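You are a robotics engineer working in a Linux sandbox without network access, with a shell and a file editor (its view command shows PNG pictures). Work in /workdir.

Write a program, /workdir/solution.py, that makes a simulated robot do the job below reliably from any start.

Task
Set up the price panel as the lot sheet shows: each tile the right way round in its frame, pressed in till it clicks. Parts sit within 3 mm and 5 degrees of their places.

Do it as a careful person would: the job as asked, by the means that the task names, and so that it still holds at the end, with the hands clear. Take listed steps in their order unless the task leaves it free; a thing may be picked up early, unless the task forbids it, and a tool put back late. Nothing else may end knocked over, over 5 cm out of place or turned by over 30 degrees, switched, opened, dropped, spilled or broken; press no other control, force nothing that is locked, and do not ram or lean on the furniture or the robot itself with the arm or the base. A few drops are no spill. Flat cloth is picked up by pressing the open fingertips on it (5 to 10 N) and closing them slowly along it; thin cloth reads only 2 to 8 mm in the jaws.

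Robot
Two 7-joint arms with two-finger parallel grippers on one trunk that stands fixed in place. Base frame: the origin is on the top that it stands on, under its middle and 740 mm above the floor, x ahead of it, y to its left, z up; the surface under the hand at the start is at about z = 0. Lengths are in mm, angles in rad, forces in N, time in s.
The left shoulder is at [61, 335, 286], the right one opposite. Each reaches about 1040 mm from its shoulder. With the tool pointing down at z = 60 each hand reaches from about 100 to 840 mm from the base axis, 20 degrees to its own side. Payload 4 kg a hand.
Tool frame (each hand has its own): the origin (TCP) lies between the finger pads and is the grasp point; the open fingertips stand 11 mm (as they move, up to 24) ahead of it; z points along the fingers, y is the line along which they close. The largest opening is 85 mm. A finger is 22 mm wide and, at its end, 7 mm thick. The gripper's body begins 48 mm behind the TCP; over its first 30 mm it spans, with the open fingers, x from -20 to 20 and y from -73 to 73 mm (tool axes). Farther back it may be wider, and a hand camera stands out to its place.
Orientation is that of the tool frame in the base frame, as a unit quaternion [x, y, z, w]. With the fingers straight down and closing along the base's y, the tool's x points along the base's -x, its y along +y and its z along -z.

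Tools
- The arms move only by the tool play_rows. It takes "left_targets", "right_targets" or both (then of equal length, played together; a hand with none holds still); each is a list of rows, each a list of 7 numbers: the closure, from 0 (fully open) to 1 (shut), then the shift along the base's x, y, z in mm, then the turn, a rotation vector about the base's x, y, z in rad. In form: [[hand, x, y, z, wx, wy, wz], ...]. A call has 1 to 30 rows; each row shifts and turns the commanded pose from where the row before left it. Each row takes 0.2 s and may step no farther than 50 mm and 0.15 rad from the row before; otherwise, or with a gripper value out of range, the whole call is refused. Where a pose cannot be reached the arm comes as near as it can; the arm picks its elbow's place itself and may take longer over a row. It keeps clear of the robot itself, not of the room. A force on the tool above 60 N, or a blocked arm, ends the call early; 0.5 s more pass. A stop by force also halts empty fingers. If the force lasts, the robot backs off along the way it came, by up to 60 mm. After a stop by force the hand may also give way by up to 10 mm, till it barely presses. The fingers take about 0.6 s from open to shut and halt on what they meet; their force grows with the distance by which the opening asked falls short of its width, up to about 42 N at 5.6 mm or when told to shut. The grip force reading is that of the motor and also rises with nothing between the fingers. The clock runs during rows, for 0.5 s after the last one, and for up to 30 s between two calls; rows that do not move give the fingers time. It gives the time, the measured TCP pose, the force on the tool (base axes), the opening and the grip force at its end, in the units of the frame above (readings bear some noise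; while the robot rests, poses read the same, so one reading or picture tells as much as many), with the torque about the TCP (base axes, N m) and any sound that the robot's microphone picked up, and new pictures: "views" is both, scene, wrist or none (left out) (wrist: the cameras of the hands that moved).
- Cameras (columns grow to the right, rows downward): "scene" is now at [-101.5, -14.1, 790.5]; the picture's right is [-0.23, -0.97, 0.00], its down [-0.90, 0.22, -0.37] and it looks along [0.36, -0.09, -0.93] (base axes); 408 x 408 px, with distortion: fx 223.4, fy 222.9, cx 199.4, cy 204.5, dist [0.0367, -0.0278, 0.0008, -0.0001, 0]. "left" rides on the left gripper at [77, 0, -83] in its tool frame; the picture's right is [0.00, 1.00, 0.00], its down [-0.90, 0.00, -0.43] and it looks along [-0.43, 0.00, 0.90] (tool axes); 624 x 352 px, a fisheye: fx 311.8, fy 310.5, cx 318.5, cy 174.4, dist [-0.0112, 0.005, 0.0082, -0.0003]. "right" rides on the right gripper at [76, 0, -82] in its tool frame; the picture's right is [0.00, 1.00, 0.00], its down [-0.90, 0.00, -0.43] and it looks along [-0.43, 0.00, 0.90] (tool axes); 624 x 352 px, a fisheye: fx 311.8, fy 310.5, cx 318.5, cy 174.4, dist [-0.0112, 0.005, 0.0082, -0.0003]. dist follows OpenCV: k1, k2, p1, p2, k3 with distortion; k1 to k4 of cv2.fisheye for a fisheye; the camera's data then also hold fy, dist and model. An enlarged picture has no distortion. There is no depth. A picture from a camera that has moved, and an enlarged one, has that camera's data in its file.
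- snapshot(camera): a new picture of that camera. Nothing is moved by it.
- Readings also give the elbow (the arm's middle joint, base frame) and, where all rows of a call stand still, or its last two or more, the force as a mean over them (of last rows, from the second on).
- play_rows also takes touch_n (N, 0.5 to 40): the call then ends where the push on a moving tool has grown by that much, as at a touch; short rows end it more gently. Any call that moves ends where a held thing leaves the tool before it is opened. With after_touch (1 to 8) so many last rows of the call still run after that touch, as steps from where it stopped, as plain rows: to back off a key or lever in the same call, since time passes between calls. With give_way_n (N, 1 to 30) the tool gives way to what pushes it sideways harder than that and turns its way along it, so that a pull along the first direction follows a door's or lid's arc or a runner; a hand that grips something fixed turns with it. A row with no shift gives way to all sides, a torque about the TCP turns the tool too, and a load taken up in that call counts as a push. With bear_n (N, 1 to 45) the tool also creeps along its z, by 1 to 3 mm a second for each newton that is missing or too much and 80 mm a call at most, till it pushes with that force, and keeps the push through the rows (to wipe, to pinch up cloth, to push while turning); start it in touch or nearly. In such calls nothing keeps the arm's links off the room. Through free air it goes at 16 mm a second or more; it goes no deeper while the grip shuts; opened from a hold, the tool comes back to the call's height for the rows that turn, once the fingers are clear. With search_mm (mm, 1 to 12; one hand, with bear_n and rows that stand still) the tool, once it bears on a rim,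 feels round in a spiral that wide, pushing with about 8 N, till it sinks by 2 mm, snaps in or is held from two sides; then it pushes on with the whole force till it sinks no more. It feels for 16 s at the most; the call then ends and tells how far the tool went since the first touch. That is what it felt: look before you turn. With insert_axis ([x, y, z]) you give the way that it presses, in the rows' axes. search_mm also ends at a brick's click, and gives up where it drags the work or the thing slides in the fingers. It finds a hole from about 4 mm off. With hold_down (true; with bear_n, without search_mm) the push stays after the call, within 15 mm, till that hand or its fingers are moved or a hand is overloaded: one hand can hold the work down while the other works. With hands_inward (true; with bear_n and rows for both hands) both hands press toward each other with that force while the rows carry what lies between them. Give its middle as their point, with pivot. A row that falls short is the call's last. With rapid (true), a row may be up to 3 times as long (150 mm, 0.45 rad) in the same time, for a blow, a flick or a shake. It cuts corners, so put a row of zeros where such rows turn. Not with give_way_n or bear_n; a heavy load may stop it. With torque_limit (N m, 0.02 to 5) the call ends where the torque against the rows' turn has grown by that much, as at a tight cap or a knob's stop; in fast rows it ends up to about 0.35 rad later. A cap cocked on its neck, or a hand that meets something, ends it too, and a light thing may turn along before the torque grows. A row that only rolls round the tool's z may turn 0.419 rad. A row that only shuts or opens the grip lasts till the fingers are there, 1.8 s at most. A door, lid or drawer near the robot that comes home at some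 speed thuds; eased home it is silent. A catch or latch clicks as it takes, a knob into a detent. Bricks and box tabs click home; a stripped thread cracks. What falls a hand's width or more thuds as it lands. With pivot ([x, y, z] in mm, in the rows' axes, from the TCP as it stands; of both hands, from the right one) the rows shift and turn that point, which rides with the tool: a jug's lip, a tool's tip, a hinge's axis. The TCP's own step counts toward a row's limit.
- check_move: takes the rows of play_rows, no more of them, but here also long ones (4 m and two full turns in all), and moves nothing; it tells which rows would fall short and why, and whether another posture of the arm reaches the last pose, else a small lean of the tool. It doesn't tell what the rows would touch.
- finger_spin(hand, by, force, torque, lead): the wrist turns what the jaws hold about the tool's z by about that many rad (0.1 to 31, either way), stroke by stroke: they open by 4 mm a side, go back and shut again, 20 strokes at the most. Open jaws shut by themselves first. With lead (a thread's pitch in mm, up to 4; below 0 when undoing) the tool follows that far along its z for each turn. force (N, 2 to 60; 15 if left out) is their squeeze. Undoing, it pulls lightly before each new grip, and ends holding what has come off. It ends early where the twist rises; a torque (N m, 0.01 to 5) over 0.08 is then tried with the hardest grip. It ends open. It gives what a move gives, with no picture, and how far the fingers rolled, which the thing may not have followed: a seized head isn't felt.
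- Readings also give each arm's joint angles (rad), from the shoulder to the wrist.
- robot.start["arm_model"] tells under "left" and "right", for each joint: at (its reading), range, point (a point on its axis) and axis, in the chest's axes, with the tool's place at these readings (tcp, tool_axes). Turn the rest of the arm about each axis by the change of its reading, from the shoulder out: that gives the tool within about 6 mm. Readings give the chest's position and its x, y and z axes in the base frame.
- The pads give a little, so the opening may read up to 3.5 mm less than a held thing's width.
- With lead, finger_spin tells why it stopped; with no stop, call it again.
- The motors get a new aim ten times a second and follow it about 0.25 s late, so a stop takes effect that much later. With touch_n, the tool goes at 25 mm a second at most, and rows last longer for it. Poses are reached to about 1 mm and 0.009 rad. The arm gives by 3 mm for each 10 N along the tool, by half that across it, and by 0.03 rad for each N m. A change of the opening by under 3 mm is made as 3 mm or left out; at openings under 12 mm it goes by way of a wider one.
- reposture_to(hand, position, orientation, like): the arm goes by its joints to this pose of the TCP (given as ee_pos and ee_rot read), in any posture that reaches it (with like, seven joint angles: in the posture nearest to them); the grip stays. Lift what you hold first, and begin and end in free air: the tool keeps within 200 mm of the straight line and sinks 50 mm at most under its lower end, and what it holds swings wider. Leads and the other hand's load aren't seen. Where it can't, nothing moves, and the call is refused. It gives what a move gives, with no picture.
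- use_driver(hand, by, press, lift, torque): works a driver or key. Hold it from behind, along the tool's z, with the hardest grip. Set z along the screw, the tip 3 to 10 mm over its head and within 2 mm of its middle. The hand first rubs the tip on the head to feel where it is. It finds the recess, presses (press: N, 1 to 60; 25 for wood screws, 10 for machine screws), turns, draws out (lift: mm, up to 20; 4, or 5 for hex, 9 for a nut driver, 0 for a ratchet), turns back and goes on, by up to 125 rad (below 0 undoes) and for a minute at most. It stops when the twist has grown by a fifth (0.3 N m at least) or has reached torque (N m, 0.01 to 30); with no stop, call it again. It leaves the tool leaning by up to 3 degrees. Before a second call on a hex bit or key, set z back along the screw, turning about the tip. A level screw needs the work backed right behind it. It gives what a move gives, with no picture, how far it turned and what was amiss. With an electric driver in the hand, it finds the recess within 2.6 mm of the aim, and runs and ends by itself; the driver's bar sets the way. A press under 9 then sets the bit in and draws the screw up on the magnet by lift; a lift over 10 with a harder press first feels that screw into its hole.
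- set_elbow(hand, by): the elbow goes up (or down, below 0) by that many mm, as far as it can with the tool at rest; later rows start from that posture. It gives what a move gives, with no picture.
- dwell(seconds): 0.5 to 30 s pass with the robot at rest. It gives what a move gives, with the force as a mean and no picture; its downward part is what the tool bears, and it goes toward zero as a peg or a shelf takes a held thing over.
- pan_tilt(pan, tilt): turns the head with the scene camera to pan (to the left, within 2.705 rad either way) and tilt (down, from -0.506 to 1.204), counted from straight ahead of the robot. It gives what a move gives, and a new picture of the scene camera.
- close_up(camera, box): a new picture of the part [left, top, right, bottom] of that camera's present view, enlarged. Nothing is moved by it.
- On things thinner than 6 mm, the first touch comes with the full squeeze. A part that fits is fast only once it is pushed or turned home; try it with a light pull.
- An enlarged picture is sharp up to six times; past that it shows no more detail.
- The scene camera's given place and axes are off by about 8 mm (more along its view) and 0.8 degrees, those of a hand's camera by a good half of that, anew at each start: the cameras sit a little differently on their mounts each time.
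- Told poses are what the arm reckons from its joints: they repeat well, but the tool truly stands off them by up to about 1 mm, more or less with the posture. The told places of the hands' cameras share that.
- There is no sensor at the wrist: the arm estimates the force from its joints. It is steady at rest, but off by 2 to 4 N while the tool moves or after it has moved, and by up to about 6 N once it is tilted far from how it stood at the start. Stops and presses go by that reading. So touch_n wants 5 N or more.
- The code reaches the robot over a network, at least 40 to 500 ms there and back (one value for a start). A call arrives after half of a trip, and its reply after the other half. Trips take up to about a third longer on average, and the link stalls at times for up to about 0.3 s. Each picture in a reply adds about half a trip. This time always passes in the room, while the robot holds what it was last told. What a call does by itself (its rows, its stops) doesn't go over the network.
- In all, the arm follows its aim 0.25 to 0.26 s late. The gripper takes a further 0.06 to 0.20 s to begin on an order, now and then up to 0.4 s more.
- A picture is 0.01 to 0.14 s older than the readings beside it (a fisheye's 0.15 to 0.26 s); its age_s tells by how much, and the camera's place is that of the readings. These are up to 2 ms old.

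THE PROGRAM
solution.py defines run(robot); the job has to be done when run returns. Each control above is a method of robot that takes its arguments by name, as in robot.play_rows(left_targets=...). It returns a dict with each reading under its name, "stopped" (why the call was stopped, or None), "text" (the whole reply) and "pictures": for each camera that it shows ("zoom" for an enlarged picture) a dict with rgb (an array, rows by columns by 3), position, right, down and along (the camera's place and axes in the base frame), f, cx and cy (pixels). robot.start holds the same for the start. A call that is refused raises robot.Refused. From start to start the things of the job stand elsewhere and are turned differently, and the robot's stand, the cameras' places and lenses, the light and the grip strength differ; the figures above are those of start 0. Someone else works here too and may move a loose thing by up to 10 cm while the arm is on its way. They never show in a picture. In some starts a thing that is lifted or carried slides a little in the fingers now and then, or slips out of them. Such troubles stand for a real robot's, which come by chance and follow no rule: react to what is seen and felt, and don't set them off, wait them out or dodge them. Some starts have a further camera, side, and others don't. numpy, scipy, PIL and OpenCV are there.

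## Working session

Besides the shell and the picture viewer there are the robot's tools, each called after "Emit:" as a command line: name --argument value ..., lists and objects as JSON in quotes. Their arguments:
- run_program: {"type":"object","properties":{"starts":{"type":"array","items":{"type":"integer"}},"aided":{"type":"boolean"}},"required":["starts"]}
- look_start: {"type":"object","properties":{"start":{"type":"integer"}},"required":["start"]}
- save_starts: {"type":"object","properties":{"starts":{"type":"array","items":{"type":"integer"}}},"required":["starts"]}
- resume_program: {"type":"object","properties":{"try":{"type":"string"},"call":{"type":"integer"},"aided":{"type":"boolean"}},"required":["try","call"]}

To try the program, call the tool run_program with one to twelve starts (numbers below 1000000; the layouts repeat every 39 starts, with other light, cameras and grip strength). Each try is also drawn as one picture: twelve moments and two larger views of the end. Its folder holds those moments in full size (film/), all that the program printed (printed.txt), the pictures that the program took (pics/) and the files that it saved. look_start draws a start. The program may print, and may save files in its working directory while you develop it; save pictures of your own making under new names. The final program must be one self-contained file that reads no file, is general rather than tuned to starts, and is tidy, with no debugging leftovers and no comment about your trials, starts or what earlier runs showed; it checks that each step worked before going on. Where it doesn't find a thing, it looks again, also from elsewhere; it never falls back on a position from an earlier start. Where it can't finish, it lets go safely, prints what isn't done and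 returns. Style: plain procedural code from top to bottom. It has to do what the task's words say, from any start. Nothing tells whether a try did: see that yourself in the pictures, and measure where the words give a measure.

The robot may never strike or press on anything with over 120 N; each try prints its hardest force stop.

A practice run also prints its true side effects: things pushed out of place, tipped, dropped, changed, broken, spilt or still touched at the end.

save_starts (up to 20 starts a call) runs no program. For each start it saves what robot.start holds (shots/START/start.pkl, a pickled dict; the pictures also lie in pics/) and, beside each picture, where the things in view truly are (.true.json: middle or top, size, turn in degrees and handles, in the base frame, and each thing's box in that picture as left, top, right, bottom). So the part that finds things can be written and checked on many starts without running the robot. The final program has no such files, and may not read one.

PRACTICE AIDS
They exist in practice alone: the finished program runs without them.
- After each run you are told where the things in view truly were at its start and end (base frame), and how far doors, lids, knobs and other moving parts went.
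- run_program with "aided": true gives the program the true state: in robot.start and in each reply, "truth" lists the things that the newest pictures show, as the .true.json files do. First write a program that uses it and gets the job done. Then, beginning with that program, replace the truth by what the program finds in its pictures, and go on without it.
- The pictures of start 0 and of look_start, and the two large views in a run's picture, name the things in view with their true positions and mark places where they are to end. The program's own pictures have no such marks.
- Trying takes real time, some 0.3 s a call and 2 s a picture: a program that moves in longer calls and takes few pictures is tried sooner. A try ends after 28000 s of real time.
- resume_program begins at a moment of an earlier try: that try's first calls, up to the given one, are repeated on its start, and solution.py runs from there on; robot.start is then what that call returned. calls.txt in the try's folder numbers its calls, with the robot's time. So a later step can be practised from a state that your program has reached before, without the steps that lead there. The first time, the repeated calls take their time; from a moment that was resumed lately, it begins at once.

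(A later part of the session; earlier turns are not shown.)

```bash
cd /workdir && cat dev/parts/00_head.py dev/parts/10_geom.py
```

```text
"""Set up the price panel as the lot sheet shows.

The hand cameras are calibrated on the panel, the lot sheet is read, and the tiles are found by
their print. Each tile is then picked up, measured in the jaws against its frame, set in and
pressed home. Lengths are in mm, angles in rad; a pose is a 4 x 4 matrix in the base frame.
"""
import base64
from functools import lru_cache
from types import SimpleNamespace

import cv2
import numpy as np
from scipy import ndimage
from scipy.spatial.transform import Rotation

HANDS = ("left", "right")

# Tiles: width, height and colour of the face. A tile's pose is that of the middle of its face.
TILE_THICKNESS = 11.0
TILES = {
    "MERLUZA": (164, 34, "black"), "LUBINA": (164, 34, "black"), "EUR/kg": (54, 46, "black"),
    "EXTRA": (46, 34, "green"),
    **{word: (105, 24, "white") for word in ("FAO 27", "FAO 34", "SALVAJE", "ANZUELO", "FRESCO")},
    **{digit: (30, 46, "yellow") for digit in "123579"},
}

# The panel: its pose is that of the middle of its floor. Frames: x, y, width, height.
PANEL_SIZE = (250, 236)
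PANEL_FLOOR = 8.0
RIM_TOP = 11.0
SEATED_TOP = PANEL_FLOOR + TILE_THICKNESS
FRAMES = [
    (-29, 68, 164, 34), (88, 68, 46, 34),
    (-58.5, 21, 105, 24), (58.5, 21, 105, 24), (-58.5, -21, 105, 24), (58.5, -21, 105, 24),
    (-96, -76, 30, 46), (-58, -76, 30, 46), (-6, -76, 30, 46), (32, -76, 30, 46), (84, -76, 54, 46),
]

# The lot sheet leans on a stand and bears an enlarged picture of the finished panel.
SHEET_SIZE = (420, 193, 265)
SHEET_LEAN = np.radians(60)
SHEET_PICTURE_AT = (-62, -27, 123)
SHEET_PICTURE_SCALE = 1.079

CARRY_HEIGHT = 43.0
PRINT_PX_PER_MM = 3
# ---------------------------------------------------------------- geometry

def make_pose(position=(0, 0, 0), turn=(0, 0, 0)):
    pose = np.eye(4)
    pose[:3, :3] = Rotation.from_rotvec(turn).as_matrix()
    pose[:3, 3] = position
    return pose


def flat_pose(x, y, z, yaw):
    return make_pose((x, y, z), (0, 0, yaw))


def yaw_of(pose):
    return np.arctan2(pose[1, 0], pose[0, 0])


def shifted(pose, by):
    return make_pose(by) @ pose


def carry(pose, points):
    """Points given in a pose's frame (or in that of each of several poses), in the outer frame."""
    shift = pose[:3, 3] if pose.ndim == 2 else pose[:, None, :3, 3]
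    return np.asarray(points, float) @ pose[..., :3, :3].swapaxes(-1, -2) + shift


def pose_step(start, end):
    """The shift and the rotation vector, in base axes, that lead from one pose to another."""
    turn = Rotation.from_matrix(end[:3, :3] @ start[:3, :3].T).as_rotvec()
    return end[:3, 3] - start[:3, 3], turn


def corners(width, height):
    return np.array([[-1, 1, 0], [1, 1, 0], [1, -1, 0], [-1, -1, 0]]) * [width / 2, height / 2, 0]


def raster(width, height, px_per_mm=1.0):
    """The points of a face, laid out like the pixels of a picture of it."""
    xs = (np.arange(round(width * px_per_mm)) + 0.5) / px_per_mm - width / 2
    ys = height / 2 - (np.arange(round(height * px_per_mm)) + 0.5) / px_per_mm
    x, y = np.meshgrid(xs, ys)
    return np.stack([x, y, np.zeros_like(x)], -1)


def solve(residuals, sigmas, tolerance, rounds=6):
    """Robust least squares for small corrections that are expected to lie within sigmas."""
    sigmas = np.asarray(sigmas, float)
    x = np.zeros(len(sigmas))
    for _ in range(rounds):
        error = residuals(x * sigmas)
        jacobian = np.stack([(residuals((x + 1e-3 * unit) * sigmas) - error) / 1e-3
                             for unit in np.eye(len(x))], 1)
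        spread = max(tolerance, 1.5 * np.median(np.abs(error)))
        weight = min(1.0, 60 / len(error)) / (spread ** 2 + error ** 2) / (1 + (error / spread / 3) ** 2)
        x -= np.linalg.solve(jacobian.T @ (weight[:, None] * jacobian) + np.eye(len(x)),
                             jacobian.T @ (weight * error) + x)
    return x * sigmas, residuals(x * sigmas)
```

```bash
cd /workdir && cat dev/parts/20_vision.py
```

```text
# ---------------------------------------------------------------- pictures

def make_view(picture, mount):
    """A picture with its camera's pose, corrected by the calibrated mount."""
    pose = make_pose(picture["position"])
    axes = np.array([picture["right"], picture["down"], picture["along"]]).T
    pose[:3, :3] = Rotation.from_matrix(axes).as_matrix()
    rgb = np.asarray(picture["rgb"], np.float32)
    fisheye = picture["dist"] if picture.get("model") == "fisheye" else None
    return SimpleNamespace(
        pose=pose @ mount, rgb=rgb, grey=rgb[..., :2].mean(2), size=np.array(rgb.shape[1::-1]),
        focal=np.array([picture["f"], picture.get("fy", picture["f"])]), fisheye=fisheye,
        centre=np.array([picture["cx"], picture["cy"]]) - (0.5 if fisheye is None else 0.7))


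def project(view, points):
    local = (points - view.pose[:3, 3]) @ view.pose[:3, :3]
    if view.fisheye is None:
        return view.centre + view.focal * local[..., :2] / np.maximum(local[..., 2:], 1e-3)
    radius = np.hypot(local[..., 0], local[..., 1]) + 1e-9
    angle = np.arctan2(radius, local[..., 2])
    bent = angle * np.polyval([*view.fisheye[::-1], 1], angle ** 2)
    return view.centre + view.focal * local[..., :2] * (bent / radius)[..., None]


def in_picture(view, pixels, border=2):
    return ((pixels > border) & (pixels < view.size - 1 - border)).all(-1)


def sample(image, pixels):
    pixels = np.clip(pixels, -9, 9999).astype(np.float32)
    return cv2.remap(image, pixels[..., 0], pixels[..., 1], cv2.INTER_CUBIC)


def px_per_mm(view, pose):
    """How finely the view resolves a face at this pose, in its worse direction."""
    pixels = project(view, carry(pose, [[0, 0, 0], [1, 0, 0], [0, 1, 0]]))
    return np.linalg.svd(pixels[1:] - pixels[0], compute_uv=False)[1]


# ---------------------------------------------------------------- prints and their edges

@lru_cache(maxsize=None)
def print_mask(name):
    data = np.frombuffer(base64.b64decode(PRINTS[name]), np.uint8)
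    return cv2.imdecode(data, cv2.IMREAD_GRAYSCALE).astype(np.float32) / 255


@lru_cache(maxsize=None)
def template(name, blur=0.5):
    """A face at 1 px per mm, bright where it is light."""
    ink = cv2.GaussianBlur(print_mask(name), (0, 0), blur * PRINT_PX_PER_MM)
    ink = cv2.resize(ink, None, fx=1 / PRINT_PX_PER_MM, fy=1 / PRINT_PX_PER_MM,
                     interpolation=cv2.INTER_AREA)
    return 1 - ink if name in TILES and TILES[name][2] in ("white", "yellow") else ink


@lru_cache(maxsize=None)
def print_edges(name):
    """Points on the edges of a print, with normals that point to the lighter side."""
    ink = cv2.GaussianBlur(print_mask(name), (0, 0), 1.0)
    down, right = np.gradient(ink)
    rows, columns = np.nonzero((np.abs(ink - 0.5) < 0.2) & (np.hypot(down, right) > 0.25))
    pick = np.resize(np.random.default_rng(0).permutation(len(rows)), 500 if name in TILES else 1200)
    at = rows[pick], columns[pick]
    slope = np.stack([right[at], -down[at], np.zeros(len(pick))], 1)
    steepness = np.linalg.norm(slope, axis=1, keepdims=True)
    normals = slope / steepness
    points = raster(*np.array(ink.shape[::-1]) / PRINT_PX_PER_MM, PRINT_PX_PER_MM)[at]
    points += normals * (0.5 - ink[at])[:, None] / steepness / PRINT_PX_PER_MM
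    dark_ink = name in TILES and TILES[name][2] in ("white", "yellow")
    return points, -normals if dark_ink else normals


def border_edges(width, height, spacing=2.0):
    """Points on the border of a rectangle, with outward normals."""
    points, normals = [], []
    ring = corners(width, height)
    for start, end in zip(ring, np.roll(ring, -1, 0)):
        length = np.linalg.norm(end - start)
        along = (end - start) / length
        steps = np.arange(3, length - 3, spacing)[:, None]
        points.append(start + steps * along)
        normals.append(np.tile([-along[1], along[0], 0], (len(steps), 1)))
    return np.vstack(points), np.vstack(normals)


def panel_edges(view, pose, filled):
    """The outline and the lettering of the panel and of its tiles, as far as the view may show them.

    filled names the tile in each frame that has one; None stands for a tile that is not seated.
    """
    border, outward = border_edges(*PANEL_SIZE)
    eye = carry(np.linalg.inv(pose), view.pose[:3, 3])
    border[((eye - border) * outward).sum(1) > 0, 2] = -PANEL_FLOOR
    points, normals = map(np.vstack, zip(print_edges("panel"), (border, outward)))
    heights = np.linspace(0, TILE_THICKNESS + 2, 4)[:, None, None]
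    sight = points + (eye - points) * (heights - points[:, 2:]) / (eye[2] - points[:, 2:])
    small_print = (np.abs(points[:, :2]) < [120, 80]).all(1)
    bare, parts = ~small_print | (np.linalg.norm(eye - points, axis=1) < 230), []
    for slot, name in filled.items():
        x, y, width, height = FRAMES[slot]
        bare &= (np.abs(sight[..., :2] - [x, y]) > [width / 2 + 2, height / 2 + 2]).any(2).all(0)
        if name:
            parts.append((print_edges(name)[0][:80] + [x, y, TILE_THICKNESS], print_edges(name)[1][:80]))
    return tuple(map(np.vstack, zip((points[bare], normals[bare]), *parts)))


def sheet_edges():
    """The outline, the heading and the light tiles in the sheet's picture of the panel."""
    points, normals = print_edges("panel")
    heading = points[:, 1] > 90
    parts = [(points[heading], normals[heading]), border_edges(*PANEL_SIZE)]
    for x, y, width, height in FRAMES:
        if all(kind[2] in ("white", "yellow") for kind in TILES.values() if kind[:2] == (width, height)):
            border, outward = border_edges(width, height, 4.0)
            parts.append((border + [x, y, 0], -outward))
    return np.vstack([p for p, _ in parts]) * SHEET_PICTURE_SCALE, np.vstack([n for _, n in parts])


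def measure_edges(view, pose, edges, reach):
    """Finds the edges within reach of where the pose puts them.

    Returns a function of (view, pose) that gives their distances in mm, and which of them were found.
    """
    points, normals = edges
    steps = np.linspace(-reach, reach, 25)
    pixels = project(view, carry(pose, points[:, None] + steps[:, None] * normals[:, None]))
    slope = np.gradient(ndimage.gaussian_filter1d(sample(view.grey, pixels), 1.0, mode="nearest"), axis=1)
    best = np.argmax(slope * (1 - 0.4 * (steps / reach) ** 2), 1)
    row = np.arange(len(points))
    for _ in range(3):
        best = np.clip(best, 1, 23)
        best += np.argmax([slope[row, best + k] for k in (-1, 0, 1)], 0) - 1
    found = (best > 1) & (best < 23) & in_picture(view, pixels).all(1)
    best = np.clip(best, 1, 23)
    before, peak, after = (slope[row, best + k] for k in (-1, 0, 1))
    found &= (peak >= before) & (peak >= after)
    found &= peak > max(0.3, 0.2 * np.percentile(peak[found], 75) if found.any() else 0)
    offset = steps[best] + reach / 12 * 0.5 * (before - after) / np.minimum(before - 2 * peak + after, -1e-6)
    points, normals, offset = points[found], normals[found], offset[found]
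    spots = points + offset[:, None] * normals
    seen = project(view, carry(pose, spots))
    across = project(view, carry(pose, spots + 0.1 * normals)) - seen
    along = project(view, carry(pose, spots + 0.1 * np.cross(normals, [0, 0, 1]))) - seen
    gauge = along[:, ::-1] * [1, -1]
    gauge *= 0.1 / ((gauge * across).sum(1, keepdims=True) + 1e-12)

    def distances(other_view, other_pose):
        return ((project(other_view, carry(other_pose, points)) - seen) * gauge).sum(1)

    return distances, found


def fit_pose(view, pose, edges, sigmas, reaches=(2.5, 1.5, 1.0)):
    """Moves a face, by about sigmas at most in its own axes, till its edges meet the picture's.

    Returns the pose and which points of the edges agree with it.
    """
    guess, pixel = pose, 1 / px_per_mm(view, pose)
    for reach in reaches:
        distances, agree = measure_edges(view, pose, edges, max(reach, 1.8 * pixel))
        if agree.sum() < 30:
            return guess, np.zeros_like(agree)
        # The last unknown is how much the light parts seem to swell.
        x, error = solve(lambda x: distances(view, guess @ make_pose(x[:3], x[3:6])) - x[6],
                         [*sigmas, 0.3], 0.05 + 0.1 * pixel)
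        pose = guess @ make_pose(x[:3], x[3:6])
        agree[agree.copy()] = np.abs(error) < 0.25 + 0.35 * pixel
    return pose, agree


def match(view, pose, pattern, search, scale=1.0):
    """The best correlation of a pattern with the picture near a pose, and the pose where it is."""
    height, width = pattern.shape
    pixels = project(view, carry(pose, raster(width + 2 * search, height + 2 * search) * scale))
    grey = cv2.GaussianBlur(view.grey, (0, 0), max(0.3, 0.4 * px_per_mm(view, pose)))
    scores = cv2.matchTemplate(sample(grey, pixels), pattern, cv2.TM_CCOEFF_NORMED)
    _, score, _, (column, row) = cv2.minMaxLoc(np.nan_to_num(scores))
    pose = pose @ make_pose(((column - search) * scale, (search - row) * scale, 0))
    inside = in_picture(view, project(view, carry(pose, corners(width, height) * 0.9 * scale)), 0).all()
    return score * inside, pose


def read_face(view, pose, size, search=1, scale=1.0):
    """Which tile of this size the face at the pose is: name, score and lead over the next best."""
    blur = float(np.clip(round(1.4 / px_per_mm(view, pose)) / 2, 0.5, 2.0))
    scores = sorted((match(view, pose, template(name, blur)[2:-2, 2:-2], search, scale)[0], name)
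                    for name, kind in TILES.items() if kind[:2] == tuple(size))
    return scores[-1][1], scores[-1][0], scores[-1][0] - (scores[-2][0] if len(scores) > 1 else 0)


# ---------------------------------------------------------------- finding things in a picture

def plan_view(view, height, step=2.0, radius=800):
    """The picture laid out on a level plane: colours, the plane's points and where it is seen."""
    eye = view.pose[:3, 3]
    radius = step * round(min(radius, 2.2 * (eye[2] - height)) / step)
    points = raster(2 * radius, 2 * radius, 1 / step) + [eye[0], eye[1], height]
    pixels = project(view, points)
    return sample(view.rgb, pixels), points, in_picture(view, pixels)


def blobs(mask, least, most):
    count, labels, stats, _ = cv2.connectedComponentsWithStats(mask.astype(np.uint8), connectivity=4)
    for index in range(1, count):
        if least <= stats[index, cv2.CC_STAT_AREA] <= most:
            yield labels == index


def blue_patches(view, height):
    """The hulls, on a level plane, of the patches that have the panel's deep blue."""
    rgb, points, seen = plan_view(view, height, 3.0, 1000)
    red, green, blue = np.moveaxis(cv2.GaussianBlur(rgb, (0, 0), 0.7), -1, 0)
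    mask = seen & (blue > 1.55 * np.maximum(red, green) + 8) & (green - red < 0.25 * (blue - red))
    mask = cv2.morphologyEx(mask.astype(np.uint8), cv2.MORPH_CLOSE, np.ones((3, 3), np.uint8))
    for blob in blobs(mask, 500, 60000):
        yield cv2.convexHull(points[blob][:, :2].astype(np.float32))


def blue_boards(view, mounting, scale):
    """Poses, in all four turns, at which a board of the panel's shape would fit a blue patch.

    mounting is the pose of the board's face over a spot on the table.
    """
    height = mounting[2, 3]
    for hull in blue_patches(view, height):
        if len(hull) < 4:
            continue
        quad = cv2.approxPolyN(hull, 4)[0][::-1]
        seen = project(view, np.c_[quad, np.full(4, height)])
        pixel = 1 / px_per_mm(view, make_pose((*quad.mean(0), height)))
        for quarter in range(4):
            ring = np.roll(quad, quarter, 0)
            side = ring[1] - ring[0] + ring[2] - ring[3]
            spot = flat_pose(*ring.mean(0), 0, np.arctan2(side[1], side[0])) @ make_pose((*-mounting[:2, 3], 0))

            def face(x):
                return spot @ flat_pose(x[0], x[1], 0, x[2]) @ mounting

            def misfit(x):
                outline = project(view, carry(face(x), corners(*PANEL_SIZE) * scale))
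                return (outline - np.roll(seen, quarter, 0)).ravel() * pixel

            x, error = solve(misfit, [100, 100, 0.7], 8.0)
            if np.median(np.abs(error)) < 18:
                yield face(x)


def find_board(view, mounting, scale, last):
    """Finds the panel, or the sheet's picture of it, by its heading. Returns the face's pose or None."""
    heading, to_heading = template("panel", 1.0)[3:26, 60:190], make_pose((0, 103.5 * scale, 0))
    best_score, best = 0.55, None
    for guess in [*blue_boards(view, mounting, scale), *([] if last is None else [last])]:
        for turn in (-0.08, -0.04, 0, 0.04, 0.08):
            turned = guess.copy()
            turned[:3, :3] = make_pose(turn=(0, 0, turn))[:3, :3] @ guess[:3, :3]
            score, at = match(view, turned @ to_heading, heading, 22, scale)
            if score > best_score:
                best_score, best = score, at @ np.linalg.inv(to_heading)
    return best


PICTURE_ON_SHEET = make_pose(SHEET_PICTURE_AT, (SHEET_LEAN, 0, 0))

# How far a fit may shift and turn a face, in the face's own axes.
ON_TABLE = (6, 6, 0.01, 1e-4, 1e-4, 0.1)
NEARLY_ON_TABLE = (6, 6, 3, 0.01, 0.01, 0.05)
LOOSELY_ON_TABLE = (8, 8, 8, 0.015, 0.015, 0.1)
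ANY_WAY = (8, 8, 8, 0.2, 0.15, 0.1)


def clear_of_gripper(view, pixels):
    """Whether these pixels of a hand camera lie outside the part that its own fingers may hide."""
    across, down = np.moveaxis((pixels - view.centre) / view.focal, -1, 0)
    return in_picture(view, pixels, 8) & (down < 0.05 + 0.4 * np.maximum(np.abs(across) - 0.42, 0))


def fit_panel(view, pose, sigmas, filled, reaches=(5, 2.5, 1.5, 1)):
    """The panel's pose from its edges, or None unless most of those that run either way agree."""
    points, normals = panel_edges(view, pose, filled)
    pose, agree = fit_pose(view, pose, (points, normals), sigmas, reaches)
    shown = clear_of_gripper(view, project(view, carry(pose, points)))
    facing = np.abs(normals[:, :2].T) > 0.7
    STATS[:] = [*(facing & agree).sum(1), *(facing & shown).sum(1), *((facing & shown & agree).sum(1) / ((facing & shown).sum(1) + 1e-9)).round(2)]  #DEV
    confirmed, expected = (facing & shown & agree).sum(1), (facing & shown).sum(1)
    if agree.sum() < 130 or confirmed.sum() < 50 or (confirmed < 0.6 * expected).any():
        return None
    return pose if np.linalg.eigvalsh(np.cov(points[agree, :2].T))[0] > 18 ** 2 else None


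def find_panel(view, last, sigmas, filled):
    """The panel's pose, near the last one or anywhere else in the view, or None."""
    pose = None if last is None else fit_panel(view, last, sigmas, filled)
    guess = find_board(view, make_pose((0, 0, PANEL_FLOOR)), 1.0, last) if pose is None else None
    if guess is None:
        return pose
    points, normals = panel_edges(view, guess, filled)
    outline = np.abs(points[:, :2] / PANEL_SIZE).max(1) > 0.499
    guess, _ = fit_pose(view, guess, (points[outline], normals[outline]), sigmas, (12, 6))
    return fit_panel(view, guess, sigmas, filled, (2.5, 1.5, 1))


def find_sheet_picture(view, last):
    pose = find_board(view, PICTURE_ON_SHEET, SHEET_PICTURE_SCALE, last)
    if pose is None:
        return None
    pose, agree = fit_pose(view, pose, sheet_edges(), (10, 10, 10, 0.04, 0.1, 0.1), (10, 6, 3, 2))
    return pose if agree.sum() > 500 else None


def tile_blobs(view):
    """Patches on the table that may be tiles: colour, middle, likely turns and extent."""
    rgb, points, seen = plan_view(view, TILE_THICKNESS, 2.0, 700)
    level = rgb.mean(2)
    plain = seen & (np.ptp(rgb, axis=2) < 0.25 * level) & (level > 50)
    if plain.sum() < 2000:
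        return
    rgb = rgb / np.median(rgb[plain], 0)
    red, green, blue = np.moveaxis(rgb, -1, 0)
    level = rgb.mean(2)
    coarse = np.where(plain, level, 1.0)[::6, ::6]
    table = cv2.resize(ndimage.median_filter(coarse, 15), level.shape[::-1])
    yellow = (red > 1.5 * blue + 0.15) & (green > 1.3 * blue + 0.1)
    masks = {
        "yellow": yellow,
        "green": (green > 1.35 * red + 0.05) & (green > 1.1 * blue),
        "white": (rgb.min(2) > 1.2 * table) & ~yellow,
        "black": rgb.max(2) < 0.55 * table,
    }
    for colour, mask in masks.items():
        mask = cv2.morphologyEx((mask & seen).astype(np.uint8), cv2.MORPH_CLOSE, np.ones((3, 3), np.uint8))
        areas = [w * h / 4 for w, h, kind in TILES.values() if kind == colour]
        for blob in blobs(mask, 0.25 * min(areas), 3.5 * max(areas)):
            (x, y), extent, angle = cv2.minAreaRect(points[blob][:, :2].astype(np.float32))
            if max(extent) < 260:
                yield colour, np.array([x, y]), np.radians(angle), extent


def fit_tile(view, name, pose, sigmas=ON_TABLE, reaches=(2.5, 1.5, 1.0)):
    """Refines a tile's pose and reads it there. Returns a record or None."""
    pose, agree = fit_pose(view, pose, print_edges(name), sigmas, reaches)
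    read, score, lead = read_face(view, pose, TILES[name][:2])
    if agree.mean() < 0.3 or score < 0.6:
        return None
    return SimpleNamespace(name=read, pose=pose, score=score, sure=score > 0.8 and lead > 0.08)


def best_of(tiles):
    return max(filter(None, tiles), key=lambda tile: tile.score, default=None)


def identify(view, colour, middle, angle, extent):
    """The tile that a patch shows, or None."""
    guesses = []
    for name, (width, height, kind) in TILES.items():
        if kind != colour or max(extent) < 0.6 * max(width, height):
            continue
        search = int(np.clip(max(max(extent) - max(width, height), min(extent) - min(width, height)) / 2 + 7, 7, 45))
        pattern = template(name, 1.0)[1:-1, 1:-1]
        for quarter in range(4):
            if width > 100 and (extent[0] > extent[1]) == (quarter % 2 == 1):
                continue
            for turn in (-0.05, 0, 0.05) if width > 100 else (-0.2, 0, 0.2):
                pose = flat_pose(*middle, TILE_THICKNESS, angle + quarter * np.pi / 2 + turn)
                guesses.append((*match(view, pose, pattern, search), name))
    guesses.sort(key=lambda guess: -guess[0])
    return best_of(fit_tile(view, name, pose) for score, pose, name in guesses[:3] if score > 0.45)
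```

```bash
cd /workdir && cat dev/parts/30_arms.py
```

```text
# ---------------------------------------------------------------- the arms: model and planning

CAMERA_IN_TOOL = make_pose((77, 0, -83), (0, -0.444, 0)) @ make_pose(turn=(0, 0, np.pi / 2))
HAND_DOWN = make_pose(turn=(0, np.pi, 0))
PARKED = np.array([0, 0, 0, 0.4, 0, 1.5])

# Balls (x, y, z, radius) that stand for the head's mast, and for a hand in its tool frame.
MAST_BALLS = np.array(
    [(0, 0, 15, 52)]
    + [(x, y, 90, 18) for x in range(-105, 61, 15) for y in (-14, 14)]
    + [(5 - 0.19 * z, 0, z, 22) for z in range(100, 680, 20)]
    + [(-110, 0, 700, 50), (-110, 0, 780, 70)], float)
HAND_BALLS = np.array([(0, -52, -63, 22), (0, 52, -63, 22), (0, -25, -65, 22), (0, 25, -65, 22),
                       (0, 0, -110, 42), (77, 0, -95, 28), (50, 0, -125, 25),
                       (0, 0, -160, 48), (0, 0, -210, 46), (0, 0, -260, 48)], float)
LINK_BALLS = 13


def arm_chain(start, hand):
    model = start["arm_model"][hand]
    chest = make_pose(start["chest position"])
    chest[:3, :3] = np.array(start["chest axes"]).T
    tool = make_pose(model["tcp"])
    tool[:3, :3] = Rotation.from_matrix(np.array(model["tool_axes"]).T).as_matrix()
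    axes = np.array(model["axis"]) @ chest[:3, :3].T
    return SimpleNamespace(at=np.array(model["at"]), limits=np.array(model["range"]), tool=chest @ tool,
                           points=carry(chest, model["point"]),
                           axes=axes / np.linalg.norm(axes, axis=1, keepdims=True))


def forward(chain, joints):
    """For each row of joint angles: the tool's pose, and the joints' points and axes."""
    joints = np.atleast_2d(joints)
    frame = np.tile(np.eye(4), (len(joints), 1, 1))
    points, axes = np.zeros((2, len(joints), 7, 3))
    for j, (point, axis) in enumerate(zip(chain.points, chain.axes)):
        points[:, j] = frame[:, :3, :3] @ point + frame[:, :3, 3]
        axes[:, j] = frame[:, :3, :3] @ axis
        twist = np.zeros((4, 4))
        twist[:3, :3] = np.cross(np.eye(3), axis)
        twist[:3, 3] = -twist[:3, :3] @ point
        angle = (joints[:, j] - chain.at[j])[:, None, None]
        frame = frame @ (np.eye(4) + np.sin(angle) * twist + (1 - np.cos(angle)) * (twist @ twist))
    return frame @ chain.tool, points, axes


def inverse(chain, poses, seeds, rounds=22, margin=0.07):
    """Joint angles near the seeds that reach the poses, and which of them do."""
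    joints, miss = np.array(seeds, float), np.ones(len(seeds))
    low, high = chain.limits[:, 0] + margin, chain.limits[:, 1] - margin
    low[3] += 0.15
    for _ in range(rounds):
        busy = miss > 3e-4
        if not busy.any():
            break
        tool, points, axes = forward(chain, joints[busy])
        turn = Rotation.from_matrix(poses[busy, :3, :3] @ tool[:, :3, :3].transpose(0, 2, 1)).as_rotvec()
        error = np.hstack([(poses[busy, :3, 3] - tool[:, :3, 3]) / 300, turn])
        jacobian = np.concatenate([np.cross(axes, tool[:, None, :3, 3] - points) / 300, axes], 2)
        square = jacobian.transpose(0, 2, 1) @ jacobian + 0.002 * np.eye(6)
        step = (jacobian @ np.linalg.solve(square, error[..., None]))[..., 0]
        joints[busy] += step / np.maximum(1, np.abs(step).max(1, keepdims=True) / 0.6)
        joints[:, ::2] = (joints[:, ::2] + np.pi) % (2 * np.pi) - np.pi
        joints[:, 1::2] = np.clip(joints[:, 1::2], low[1::2], high[1::2])
        miss[busy] = np.abs(error).max(1)
    return joints, (miss < 0.003) & ((joints >= low) & (joints <= high)).all(1)


def joints_of(rig, hand):
    return np.array(rig.reading[hand + "_joint angles"], float)


def parked_joints(rig, hand):
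    return np.r_[PARKED, joints_of(rig, hand)[6].clip(-2.9, 2.9)]


def tool_pose(rig, hand):
    return make_pose(rig.reading[hand + "_ee_pos"],
                     Rotation.from_quat(rig.reading[hand + "_ee_rot"]).as_rotvec())


def gap_of(rig, hand):
    return rig.reading[hand + "_finger_gap"]


def other(hand):
    return HANDS[1 - HANDS.index(hand)]


def tip_length(opening):
    """How far the fingertips stand ahead of the TCP."""
    return np.sqrt(57 ** 2 - (opening / 2 - 6) ** 2) - 32.8


def arm_balls(rig, hand, joints, opening):
    """Balls along the links, the hand and the fingers, for each row of joint angles."""
    tool, points, _ = forward(rig.chain[hand], joints)
    shoulder, elbow, wrist = points[:, 1, None], points[:, 3, None], points[:, 5, None]
    links = np.concatenate([shoulder + np.linspace(0.2, 1, 7)[:, None] * (elbow - shoulder),
                            elbow + np.linspace(1 / 6, 1, 6)[:, None] * (wrist - elbow)], 1)
    fingers = [ball for side in (-1, 1) for ball in (
        (0, side * (opening / 2 + 18), -28, 20), (0, side * (opening / 2 + 5), -3, 14))]
    local = np.vstack([HAND_BALLS, fingers])
    radii = np.r_[np.linspace(62, 48, LINK_BALLS), local[:, 3]]
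    return np.concatenate([links, carry(tool, local[:, :3])], 1), radii, tool


def column_balls(rig, hand):
    x, y, _ = rig.chain[hand].points[0]
    return np.array([(x, y, z, 48 if z < 200 else 60) for z in range(10, 291, 35)])


def robot_balls(rig, hand, other_joints):
    """All of the robot but this hand's own arm."""
    centres, radii, _ = arm_balls(rig, other(hand), other_joints, 85)
    return np.vstack([MAST_BALLS, column_balls(rig, other(hand)), np.c_[centres[0], radii]])


def ball_gap(centres, radii, balls):
    flat = centres.reshape(-1, 3)
    square = (flat ** 2).sum(1)[:, None] - 2 * flat @ balls[:, :3].T + (balls[:, :3] ** 2).sum(1)
    gap = (np.sqrt(np.maximum(square, 0)) - balls[:, 3]).min(1)
    return (gap.reshape(centres.shape[:2]) - radii).min(1)


def sheet_gap(rig, points):
    """How far points lie outside the wedge of the lot sheet and its stand."""
    if rig.sheet is None:
        return points[..., 2] - SHEET_SIZE[2] - 10
    x, y, z = np.moveaxis(carry(np.linalg.inv(rig.sheet), points), -1, 0)
    front = z * np.cos(SHEET_LEAN) - (y + SHEET_SIZE[1] / 2 + 3) * np.sin(SHEET_LEAN)
    profile = np.max([front, z - SHEET_SIZE[2], y - SHEET_SIZE[1] / 2], 0)
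    side = np.abs(x) - SHEET_SIZE[0] / 2
    return np.where((profile > 0) & (side > 0), np.hypot(profile, side), np.maximum(profile, side))


def work_area(rig):
    """The outward normals and the offsets of the sides of the area that the job takes up."""
    hull = cv2.convexHull(np.array(rig.spots, np.float32))[:, 0]
    sides = np.roll(hull, -1, 0) - hull
    normals = sides[:, ::-1] * [1, -1] / np.linalg.norm(sides, axis=1, keepdims=True)
    return normals, (normals * hull).sum(1)


def clearance(rig, hand, joints, opening, other_joints, floor=None):
    """For each row of joint angles, the room left to the robot, the sheet, the table and the wall.

    A wall may stand behind the sheet, so on that side the arm stays over the work area.
    With floor, the fingertips and a held tile have to stay that high, too.
    """
    centres, radii, tool = arm_balls(rig, hand, joints, opening)
    table = (centres[..., 2] - radii)[:, :-4].min(1) - SEATED_TOP
    if floor is not None:
        tips = [(x, side * opening / 2, tip_length(opening)) for x in (-11, 11) for side in (-1, 1)]
        ahead = carry(tool, np.vstack([tips, rig.load[hand]]))
        table = np.minimum(table, 4 * (ahead[..., 2].min(1) - floor))
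        centres, radii = np.concatenate([centres, ahead], 1), np.r_[radii, np.full(ahead.shape[1], 3)]
    own = slice(LINK_BALLS - 1, None)
    upper_arm = np.linalg.norm(centres[:, own, None] - centres[:, None, :5], axis=3) - radii[:5]
    normals, offsets = work_area(rig)
    walled = normals @ rig.sheet[:2, 1] > 0.6 if rig.sheet is not None else np.ones(len(normals), bool)
    leeway = np.where(walled, np.where(np.arange(len(radii)) < LINK_BALLS - 2, 55, 115)[:, None], 230)
    return np.min([
        table,
        (sheet_gap(rig, centres) - radii).min(1) - 4,
        ball_gap(centres, radii, robot_balls(rig, hand, other_joints)),
        ball_gap(centres[:, own], radii[own], column_balls(rig, hand)),
        (upper_arm.min(2) - radii[own]).min(1),
        (offsets + leeway - centres[..., :2] @ normals.T).min((1, 2)),
    ], 0)


def postures(rig, hand, poses, opening, rise=0.0, floor=None):
    """For each tool pose the handiest posture and its cost, which is infinite where there is none.

    With rise, the pose that much higher has to be within reach as well, and its posture is given.
    """
    chain, poses = rig.chain[hand], np.array(poses)
    best, cost = np.zeros((len(poses), 7)), np.full(len(poses), np.inf)
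    reach = poses[:, :3, 3] - 309.5 * poses[:, :3, 2] - chain.points[1]
    near = np.nonzero(np.abs(np.linalg.norm(reach, axis=1) - 490) < 250)[0]
    if not len(near):
        return best, cost
    swings = np.array([(0, 0.5), (0.35, 0.5), (-0.35, 0.5), (0.8, 0.6), (-0.8, 0.6), (1.4, 0.7), (-1.4, 0.7)])
    which = np.repeat(near, len(swings))
    swing, lean = np.tile(swings, (len(near), 1)).T
    seeds = np.tile([0, 0, 0, 1.6, 0, 1.0, 0], (len(which), 1))
    seeds[:, 0] = chain.axes[0, 2] * np.arctan2(reach[which, 1], reach[which, 0]) + swing
    seeds[:, 1], seeds[:, 2] = lean, swing
    tool, _, axes = forward(chain, seeds)
    seeds[:, 6] = np.arctan2((np.cross(tool[:, :3, 0], poses[which, :3, 0]) * axes[:, 6]).sum(1),
                             (tool[:, :3, 0] * poses[which, :3, 0]).sum(1))
    joints, good = inverse(chain, poses[which], seeds)
    stages = [joints]
    if rise:
        joints, also = inverse(chain, shifted(poses[which], (0, 0, rise)), joints, 8)
        good &= also & (np.abs(joints - stages[0]).max(1) < 0.9)
        stages.append(joints)
    costs = np.full(len(joints), np.inf)
    if good.any():
        stages = np.array(stages)[:, good]
        parked = parked_joints(rig, other(hand))
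        room = np.min([clearance(rig, hand, stage, opening, parked, floor) for stage in stages], 0)
        slack = np.minimum(stages - chain.limits[:, 0], chain.limits[:, 1] - stages).min((0, 2))
        costs[good] = (np.abs(joints[good] - joints_of(rig, hand)).max(1) * 0.25 + np.abs(swing[good]) * 0.5
                       + np.clip(1 - room / 40, 0, 1) * 2 + np.clip(1 - slack / 0.3, 0, 1) * 2
                       + np.where(room > 0, 0, np.inf))
    costs = costs.reshape(len(near), -1)
    best[near] = joints.reshape(len(near), -1, 7)[np.arange(len(near)), costs.argmin(1)]
    cost[near] = costs.min(1)
    return best, cost


def level_path(rig, hand, start, goal, count):
    """Postures near the straight way of the joints that keep the held tile level and low."""
    chain, in_hand = rig.chain[hand], rig.in_hand[hand]
    seeds = np.linspace(start, goal, count + 1)
    tiles = forward(chain, seeds)[0] @ in_hand
    heights = np.linspace(tiles[0, 2, 3], tiles[-1, 2, 3], count + 1)
    level = np.array([flat_pose(*tile[:2, 3], height, yaw_of(tile)) for tile, height in zip(tiles, heights)])
    joints, good = inverse(chain, level @ np.linalg.inv(in_hand), seeds)
    return [start, *np.where(good[:, None], joints, seeds)[1:-1], goal]


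def plan_path(rig, hand, goal):
    """Postures that lead to the goal by straight moves of the joints, or None."""
    chain, start, other_joints = rig.chain[hand], joints_of(rig, hand), joints_of(rig, other(hand))
    ends = np.array([start, goal])
    room_at_ends = clearance(rig, hand, ends, gap_of(rig, hand), other_joints, SEATED_TOP)

    def free(a, b):
        way = np.linspace(a, b, int(np.abs(b - a)[:6].max() / 0.04 + abs(b - a)[6] / 0.15) + 2)
        wanted = (room_at_ends - 3 + 25 * np.abs(way[:, None] - ends).max(2)).min(1).clip(None, 22)
        return (clearance(rig, hand, way, gap_of(rig, hand), other_joints, SEATED_TOP) >= wanted).all()

    if rig.in_hand[hand] is not None:
        for count in (1, 2, 3, 4, 6):
            route = level_path(rig, hand, start, goal, count)
            halfway = forward(chain, np.add(route[:-1], route[1:]) / 2)[0] @ rig.in_hand[hand]
            low = halfway[:, 2, 3].max() < CARRY_HEIGHT + 15 or count == 6
            if low and all(free(a, b) for a, b in zip(route, route[1:])):
                return route[1:]
    if free(start, goal):
        return [goal]
    # Grow a tree from each end, upward at first, till the two can be joined.
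    trees = [[[start]], [[goal]]]
    for tree, end in zip(trees, ends):
        for height in (40, 100, 200, 300):
            raised, good = inverse(chain, shifted(forward(chain, end)[0], (0, 0, height)), [tree[-1][-1]], 10)
            if good[0] and free(tree[-1][-1], raised[0]):
                tree.append(tree[-1] + [raised[0]])
    pairs = sorted(((a, b) for a in trees[0] for b in trees[1]), key=lambda pair: len(pair[0]) + len(pair[1]))
    route = next((a + b[::-1] for a, b in pairs if free(a[-1], b[-1])), None)
    low, high = chain.limits[:, 0] + 0.1, chain.limits[:, 1] - 0.1
    for attempt in range(0 if route else 1500):
        grown, waiting = trees[attempt % 2], trees[1 - attempt % 2]
        aim = start + rig.random.random(7) * (goal - start) + rig.random.normal(0, 0.5, 7)
        branch = min(grown, key=lambda way: np.abs(way[-1] - aim).sum())
        step = np.clip(aim, low, high) - branch[-1]
        aim = branch[-1] + step * min(1, 0.7 / np.abs(step).max())
        if free(branch[-1], aim):
            grown.append(branch + [aim])
            facing = min(waiting, key=lambda way: np.abs(way[-1] - aim).sum())
            if free(aim, facing[-1]):
                route = (grown[-1] + facing[::-1])[::1 if attempt % 2 == 0 else -1]
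                break
    if not route:
        return None
    path, at = [], 0
    while at < len(route) - 1:
        at = next(k for k in range(len(route) - 1, at, -1) if k == at + 1 or free(route[at], route[k]))
        path.append(route[at])
    return path


# ---------------------------------------------------------------- the arms: moving

def remember(rig, reply):
    rig.reading = {**rig.reading, **reply}
    rig.slipped |= "left the tool" in (reply["stopped"] or "")
    rig.clicked |= any(sound in reply["text"] for sound in ("heard: snap", "heard: click"))
    if (reply["stopped"] and "as much as was asked" not in reply["stopped"]) or "heard" in reply["text"]: print("    ", reply["t"], reply["stopped"], [l for l in reply["text"].split("\n") if "heard" in l])  #DEV
    return reply


def travel(rig, hand, goal):
    """Takes the arm through free air to a posture. Returns whether it got there."""
    chain = rig.chain[hand]
    path = plan_path(rig, hand, goal)
    if path is None or len(path) > 1: print("    path", hand, path and len(path))  #DEV
    for waypoint in path or []:
        start = joints_of(rig, hand)
        places = forward(chain, np.linspace(start, waypoint, 9))[0][:, :3, 3]
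        bow = np.linalg.norm(places - np.linspace(places[0], places[-1], 9), axis=1).max()
        for joints in np.linspace(start, waypoint, int(np.sqrt(bow / 60)) + 2)[1:]:
            pose = forward(chain, joints)[0][0]
            try:
                reply = remember(rig, rig.robot.reposture_to(
                    hand=hand, position=pose[:3, 3].tolist(), like=joints.tolist(),
                    orientation=Rotation.from_matrix(pose[:3, :3]).as_quat().tolist()))
            except rig.robot.Refused as refusal:
                print("    refused", hand, start.round(2), joints.round(2), refusal)  #DEV
                return False
            if np.abs(joints_of(rig, hand) - joints).max() > 0.3: print("    off posture", hand, joints.round(2), joints_of(rig, hand).round(2))  #DEV
            if reply["stopped"] or np.abs(joints_of(rig, hand) - joints).max() > 0.8:
                return False
    return np.linalg.norm(tool_pose(rig, hand)[:3, 3] - forward(chain, goal)[0][0, :3, 3]) < 10


def play(rig, hand, rows, **options):
    rows = [[float(rig.closure[hand]), *map(float, row)] for row in rows]
    return remember(rig, rig.robot.play_rows(**{hand + "_targets": rows}, **options))


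def glide(rig, hand, target, stride=30.0, **options):
    """Moves the tool in a straight line."""
    shift, turn = pose_step(tool_pose(rig, hand), target)
    count = int(min(29, max(np.linalg.norm(shift) / stride, np.linalg.norm(turn) / 0.12))) + 1
    return play(rig, hand, [np.r_[shift, turn] / count] * count, **options)


def settle(rig, hand, target, within=0.5):
    """Glides to a pose and takes out what the motors leave over. Returns whether it is near."""
    for _ in range(3):
        stopped = glide(rig, hand, target)["stopped"]
        shift, turn = pose_step(tool_pose(rig, hand), target)
        miss = max(np.linalg.norm(shift), 80 * np.linalg.norm(turn))
        if stopped or miss < within:
            break
    return not stopped and miss < 2.0


def lift(rig, hand, by):
    return glide(rig, hand, shifted(tool_pose(rig, hand), (0, 0, by)))


def touch_down(rig, hand, depth):
    """Lowers the tool gently by this much at most. Returns whether it met something."""
    return bool(glide(rig, hand, shifted(tool_pose(rig, hand), (0, 0, -depth)), 2.0, touch_n=8)["stopped"])


def set_opening(rig, hand, opening):
    closure = float(np.clip(1 - opening / 85, 0, 1))
    if closure != rig.closure[hand]:
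        rig.closure[hand] = closure
        play(rig, hand, [np.zeros(6)])


def park(rig, hand):
    """Stands the arm upright, out of the other's way."""
    goal = parked_joints(rig, hand)
    now, then = arm_balls(rig, hand, [joints_of(rig, hand), goal], 85)[0]
    return np.linalg.norm(now - then, axis=1).max() < 50 or travel(rig, hand, goal)


def go_to(rig, hand, goal):
    """Parks the other arm and takes this one to a posture. Returns whether it got there."""
    if not park(rig, other(hand)):
        park(rig, hand)
        park(rig, other(hand))
    rig.active = hand
    return travel(rig, hand, goal)


def make_rig(robot):
    """All that is known about the robot and the table."""
    chain = {hand: arm_chain(robot.start, hand) for hand in HANDS}
    return SimpleNamespace(
        robot=robot, reading=dict(robot.start), chain=chain, active=None, clicked=False, slipped=False,
        random=np.random.default_rng(0), mount={hand: np.eye(4) for hand in HANDS},
        closure={hand: 0.0 for hand in HANDS}, in_hand={hand: None for hand in HANDS},
        load={hand: np.zeros((0, 3)) for hand in HANDS}, panel=None, sheet=None, tiles={}, seated={},
        spots=[spot[:2] for hand in HANDS for spot in (chain[hand].points[1], chain[hand].tool[:3, 3])])
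```

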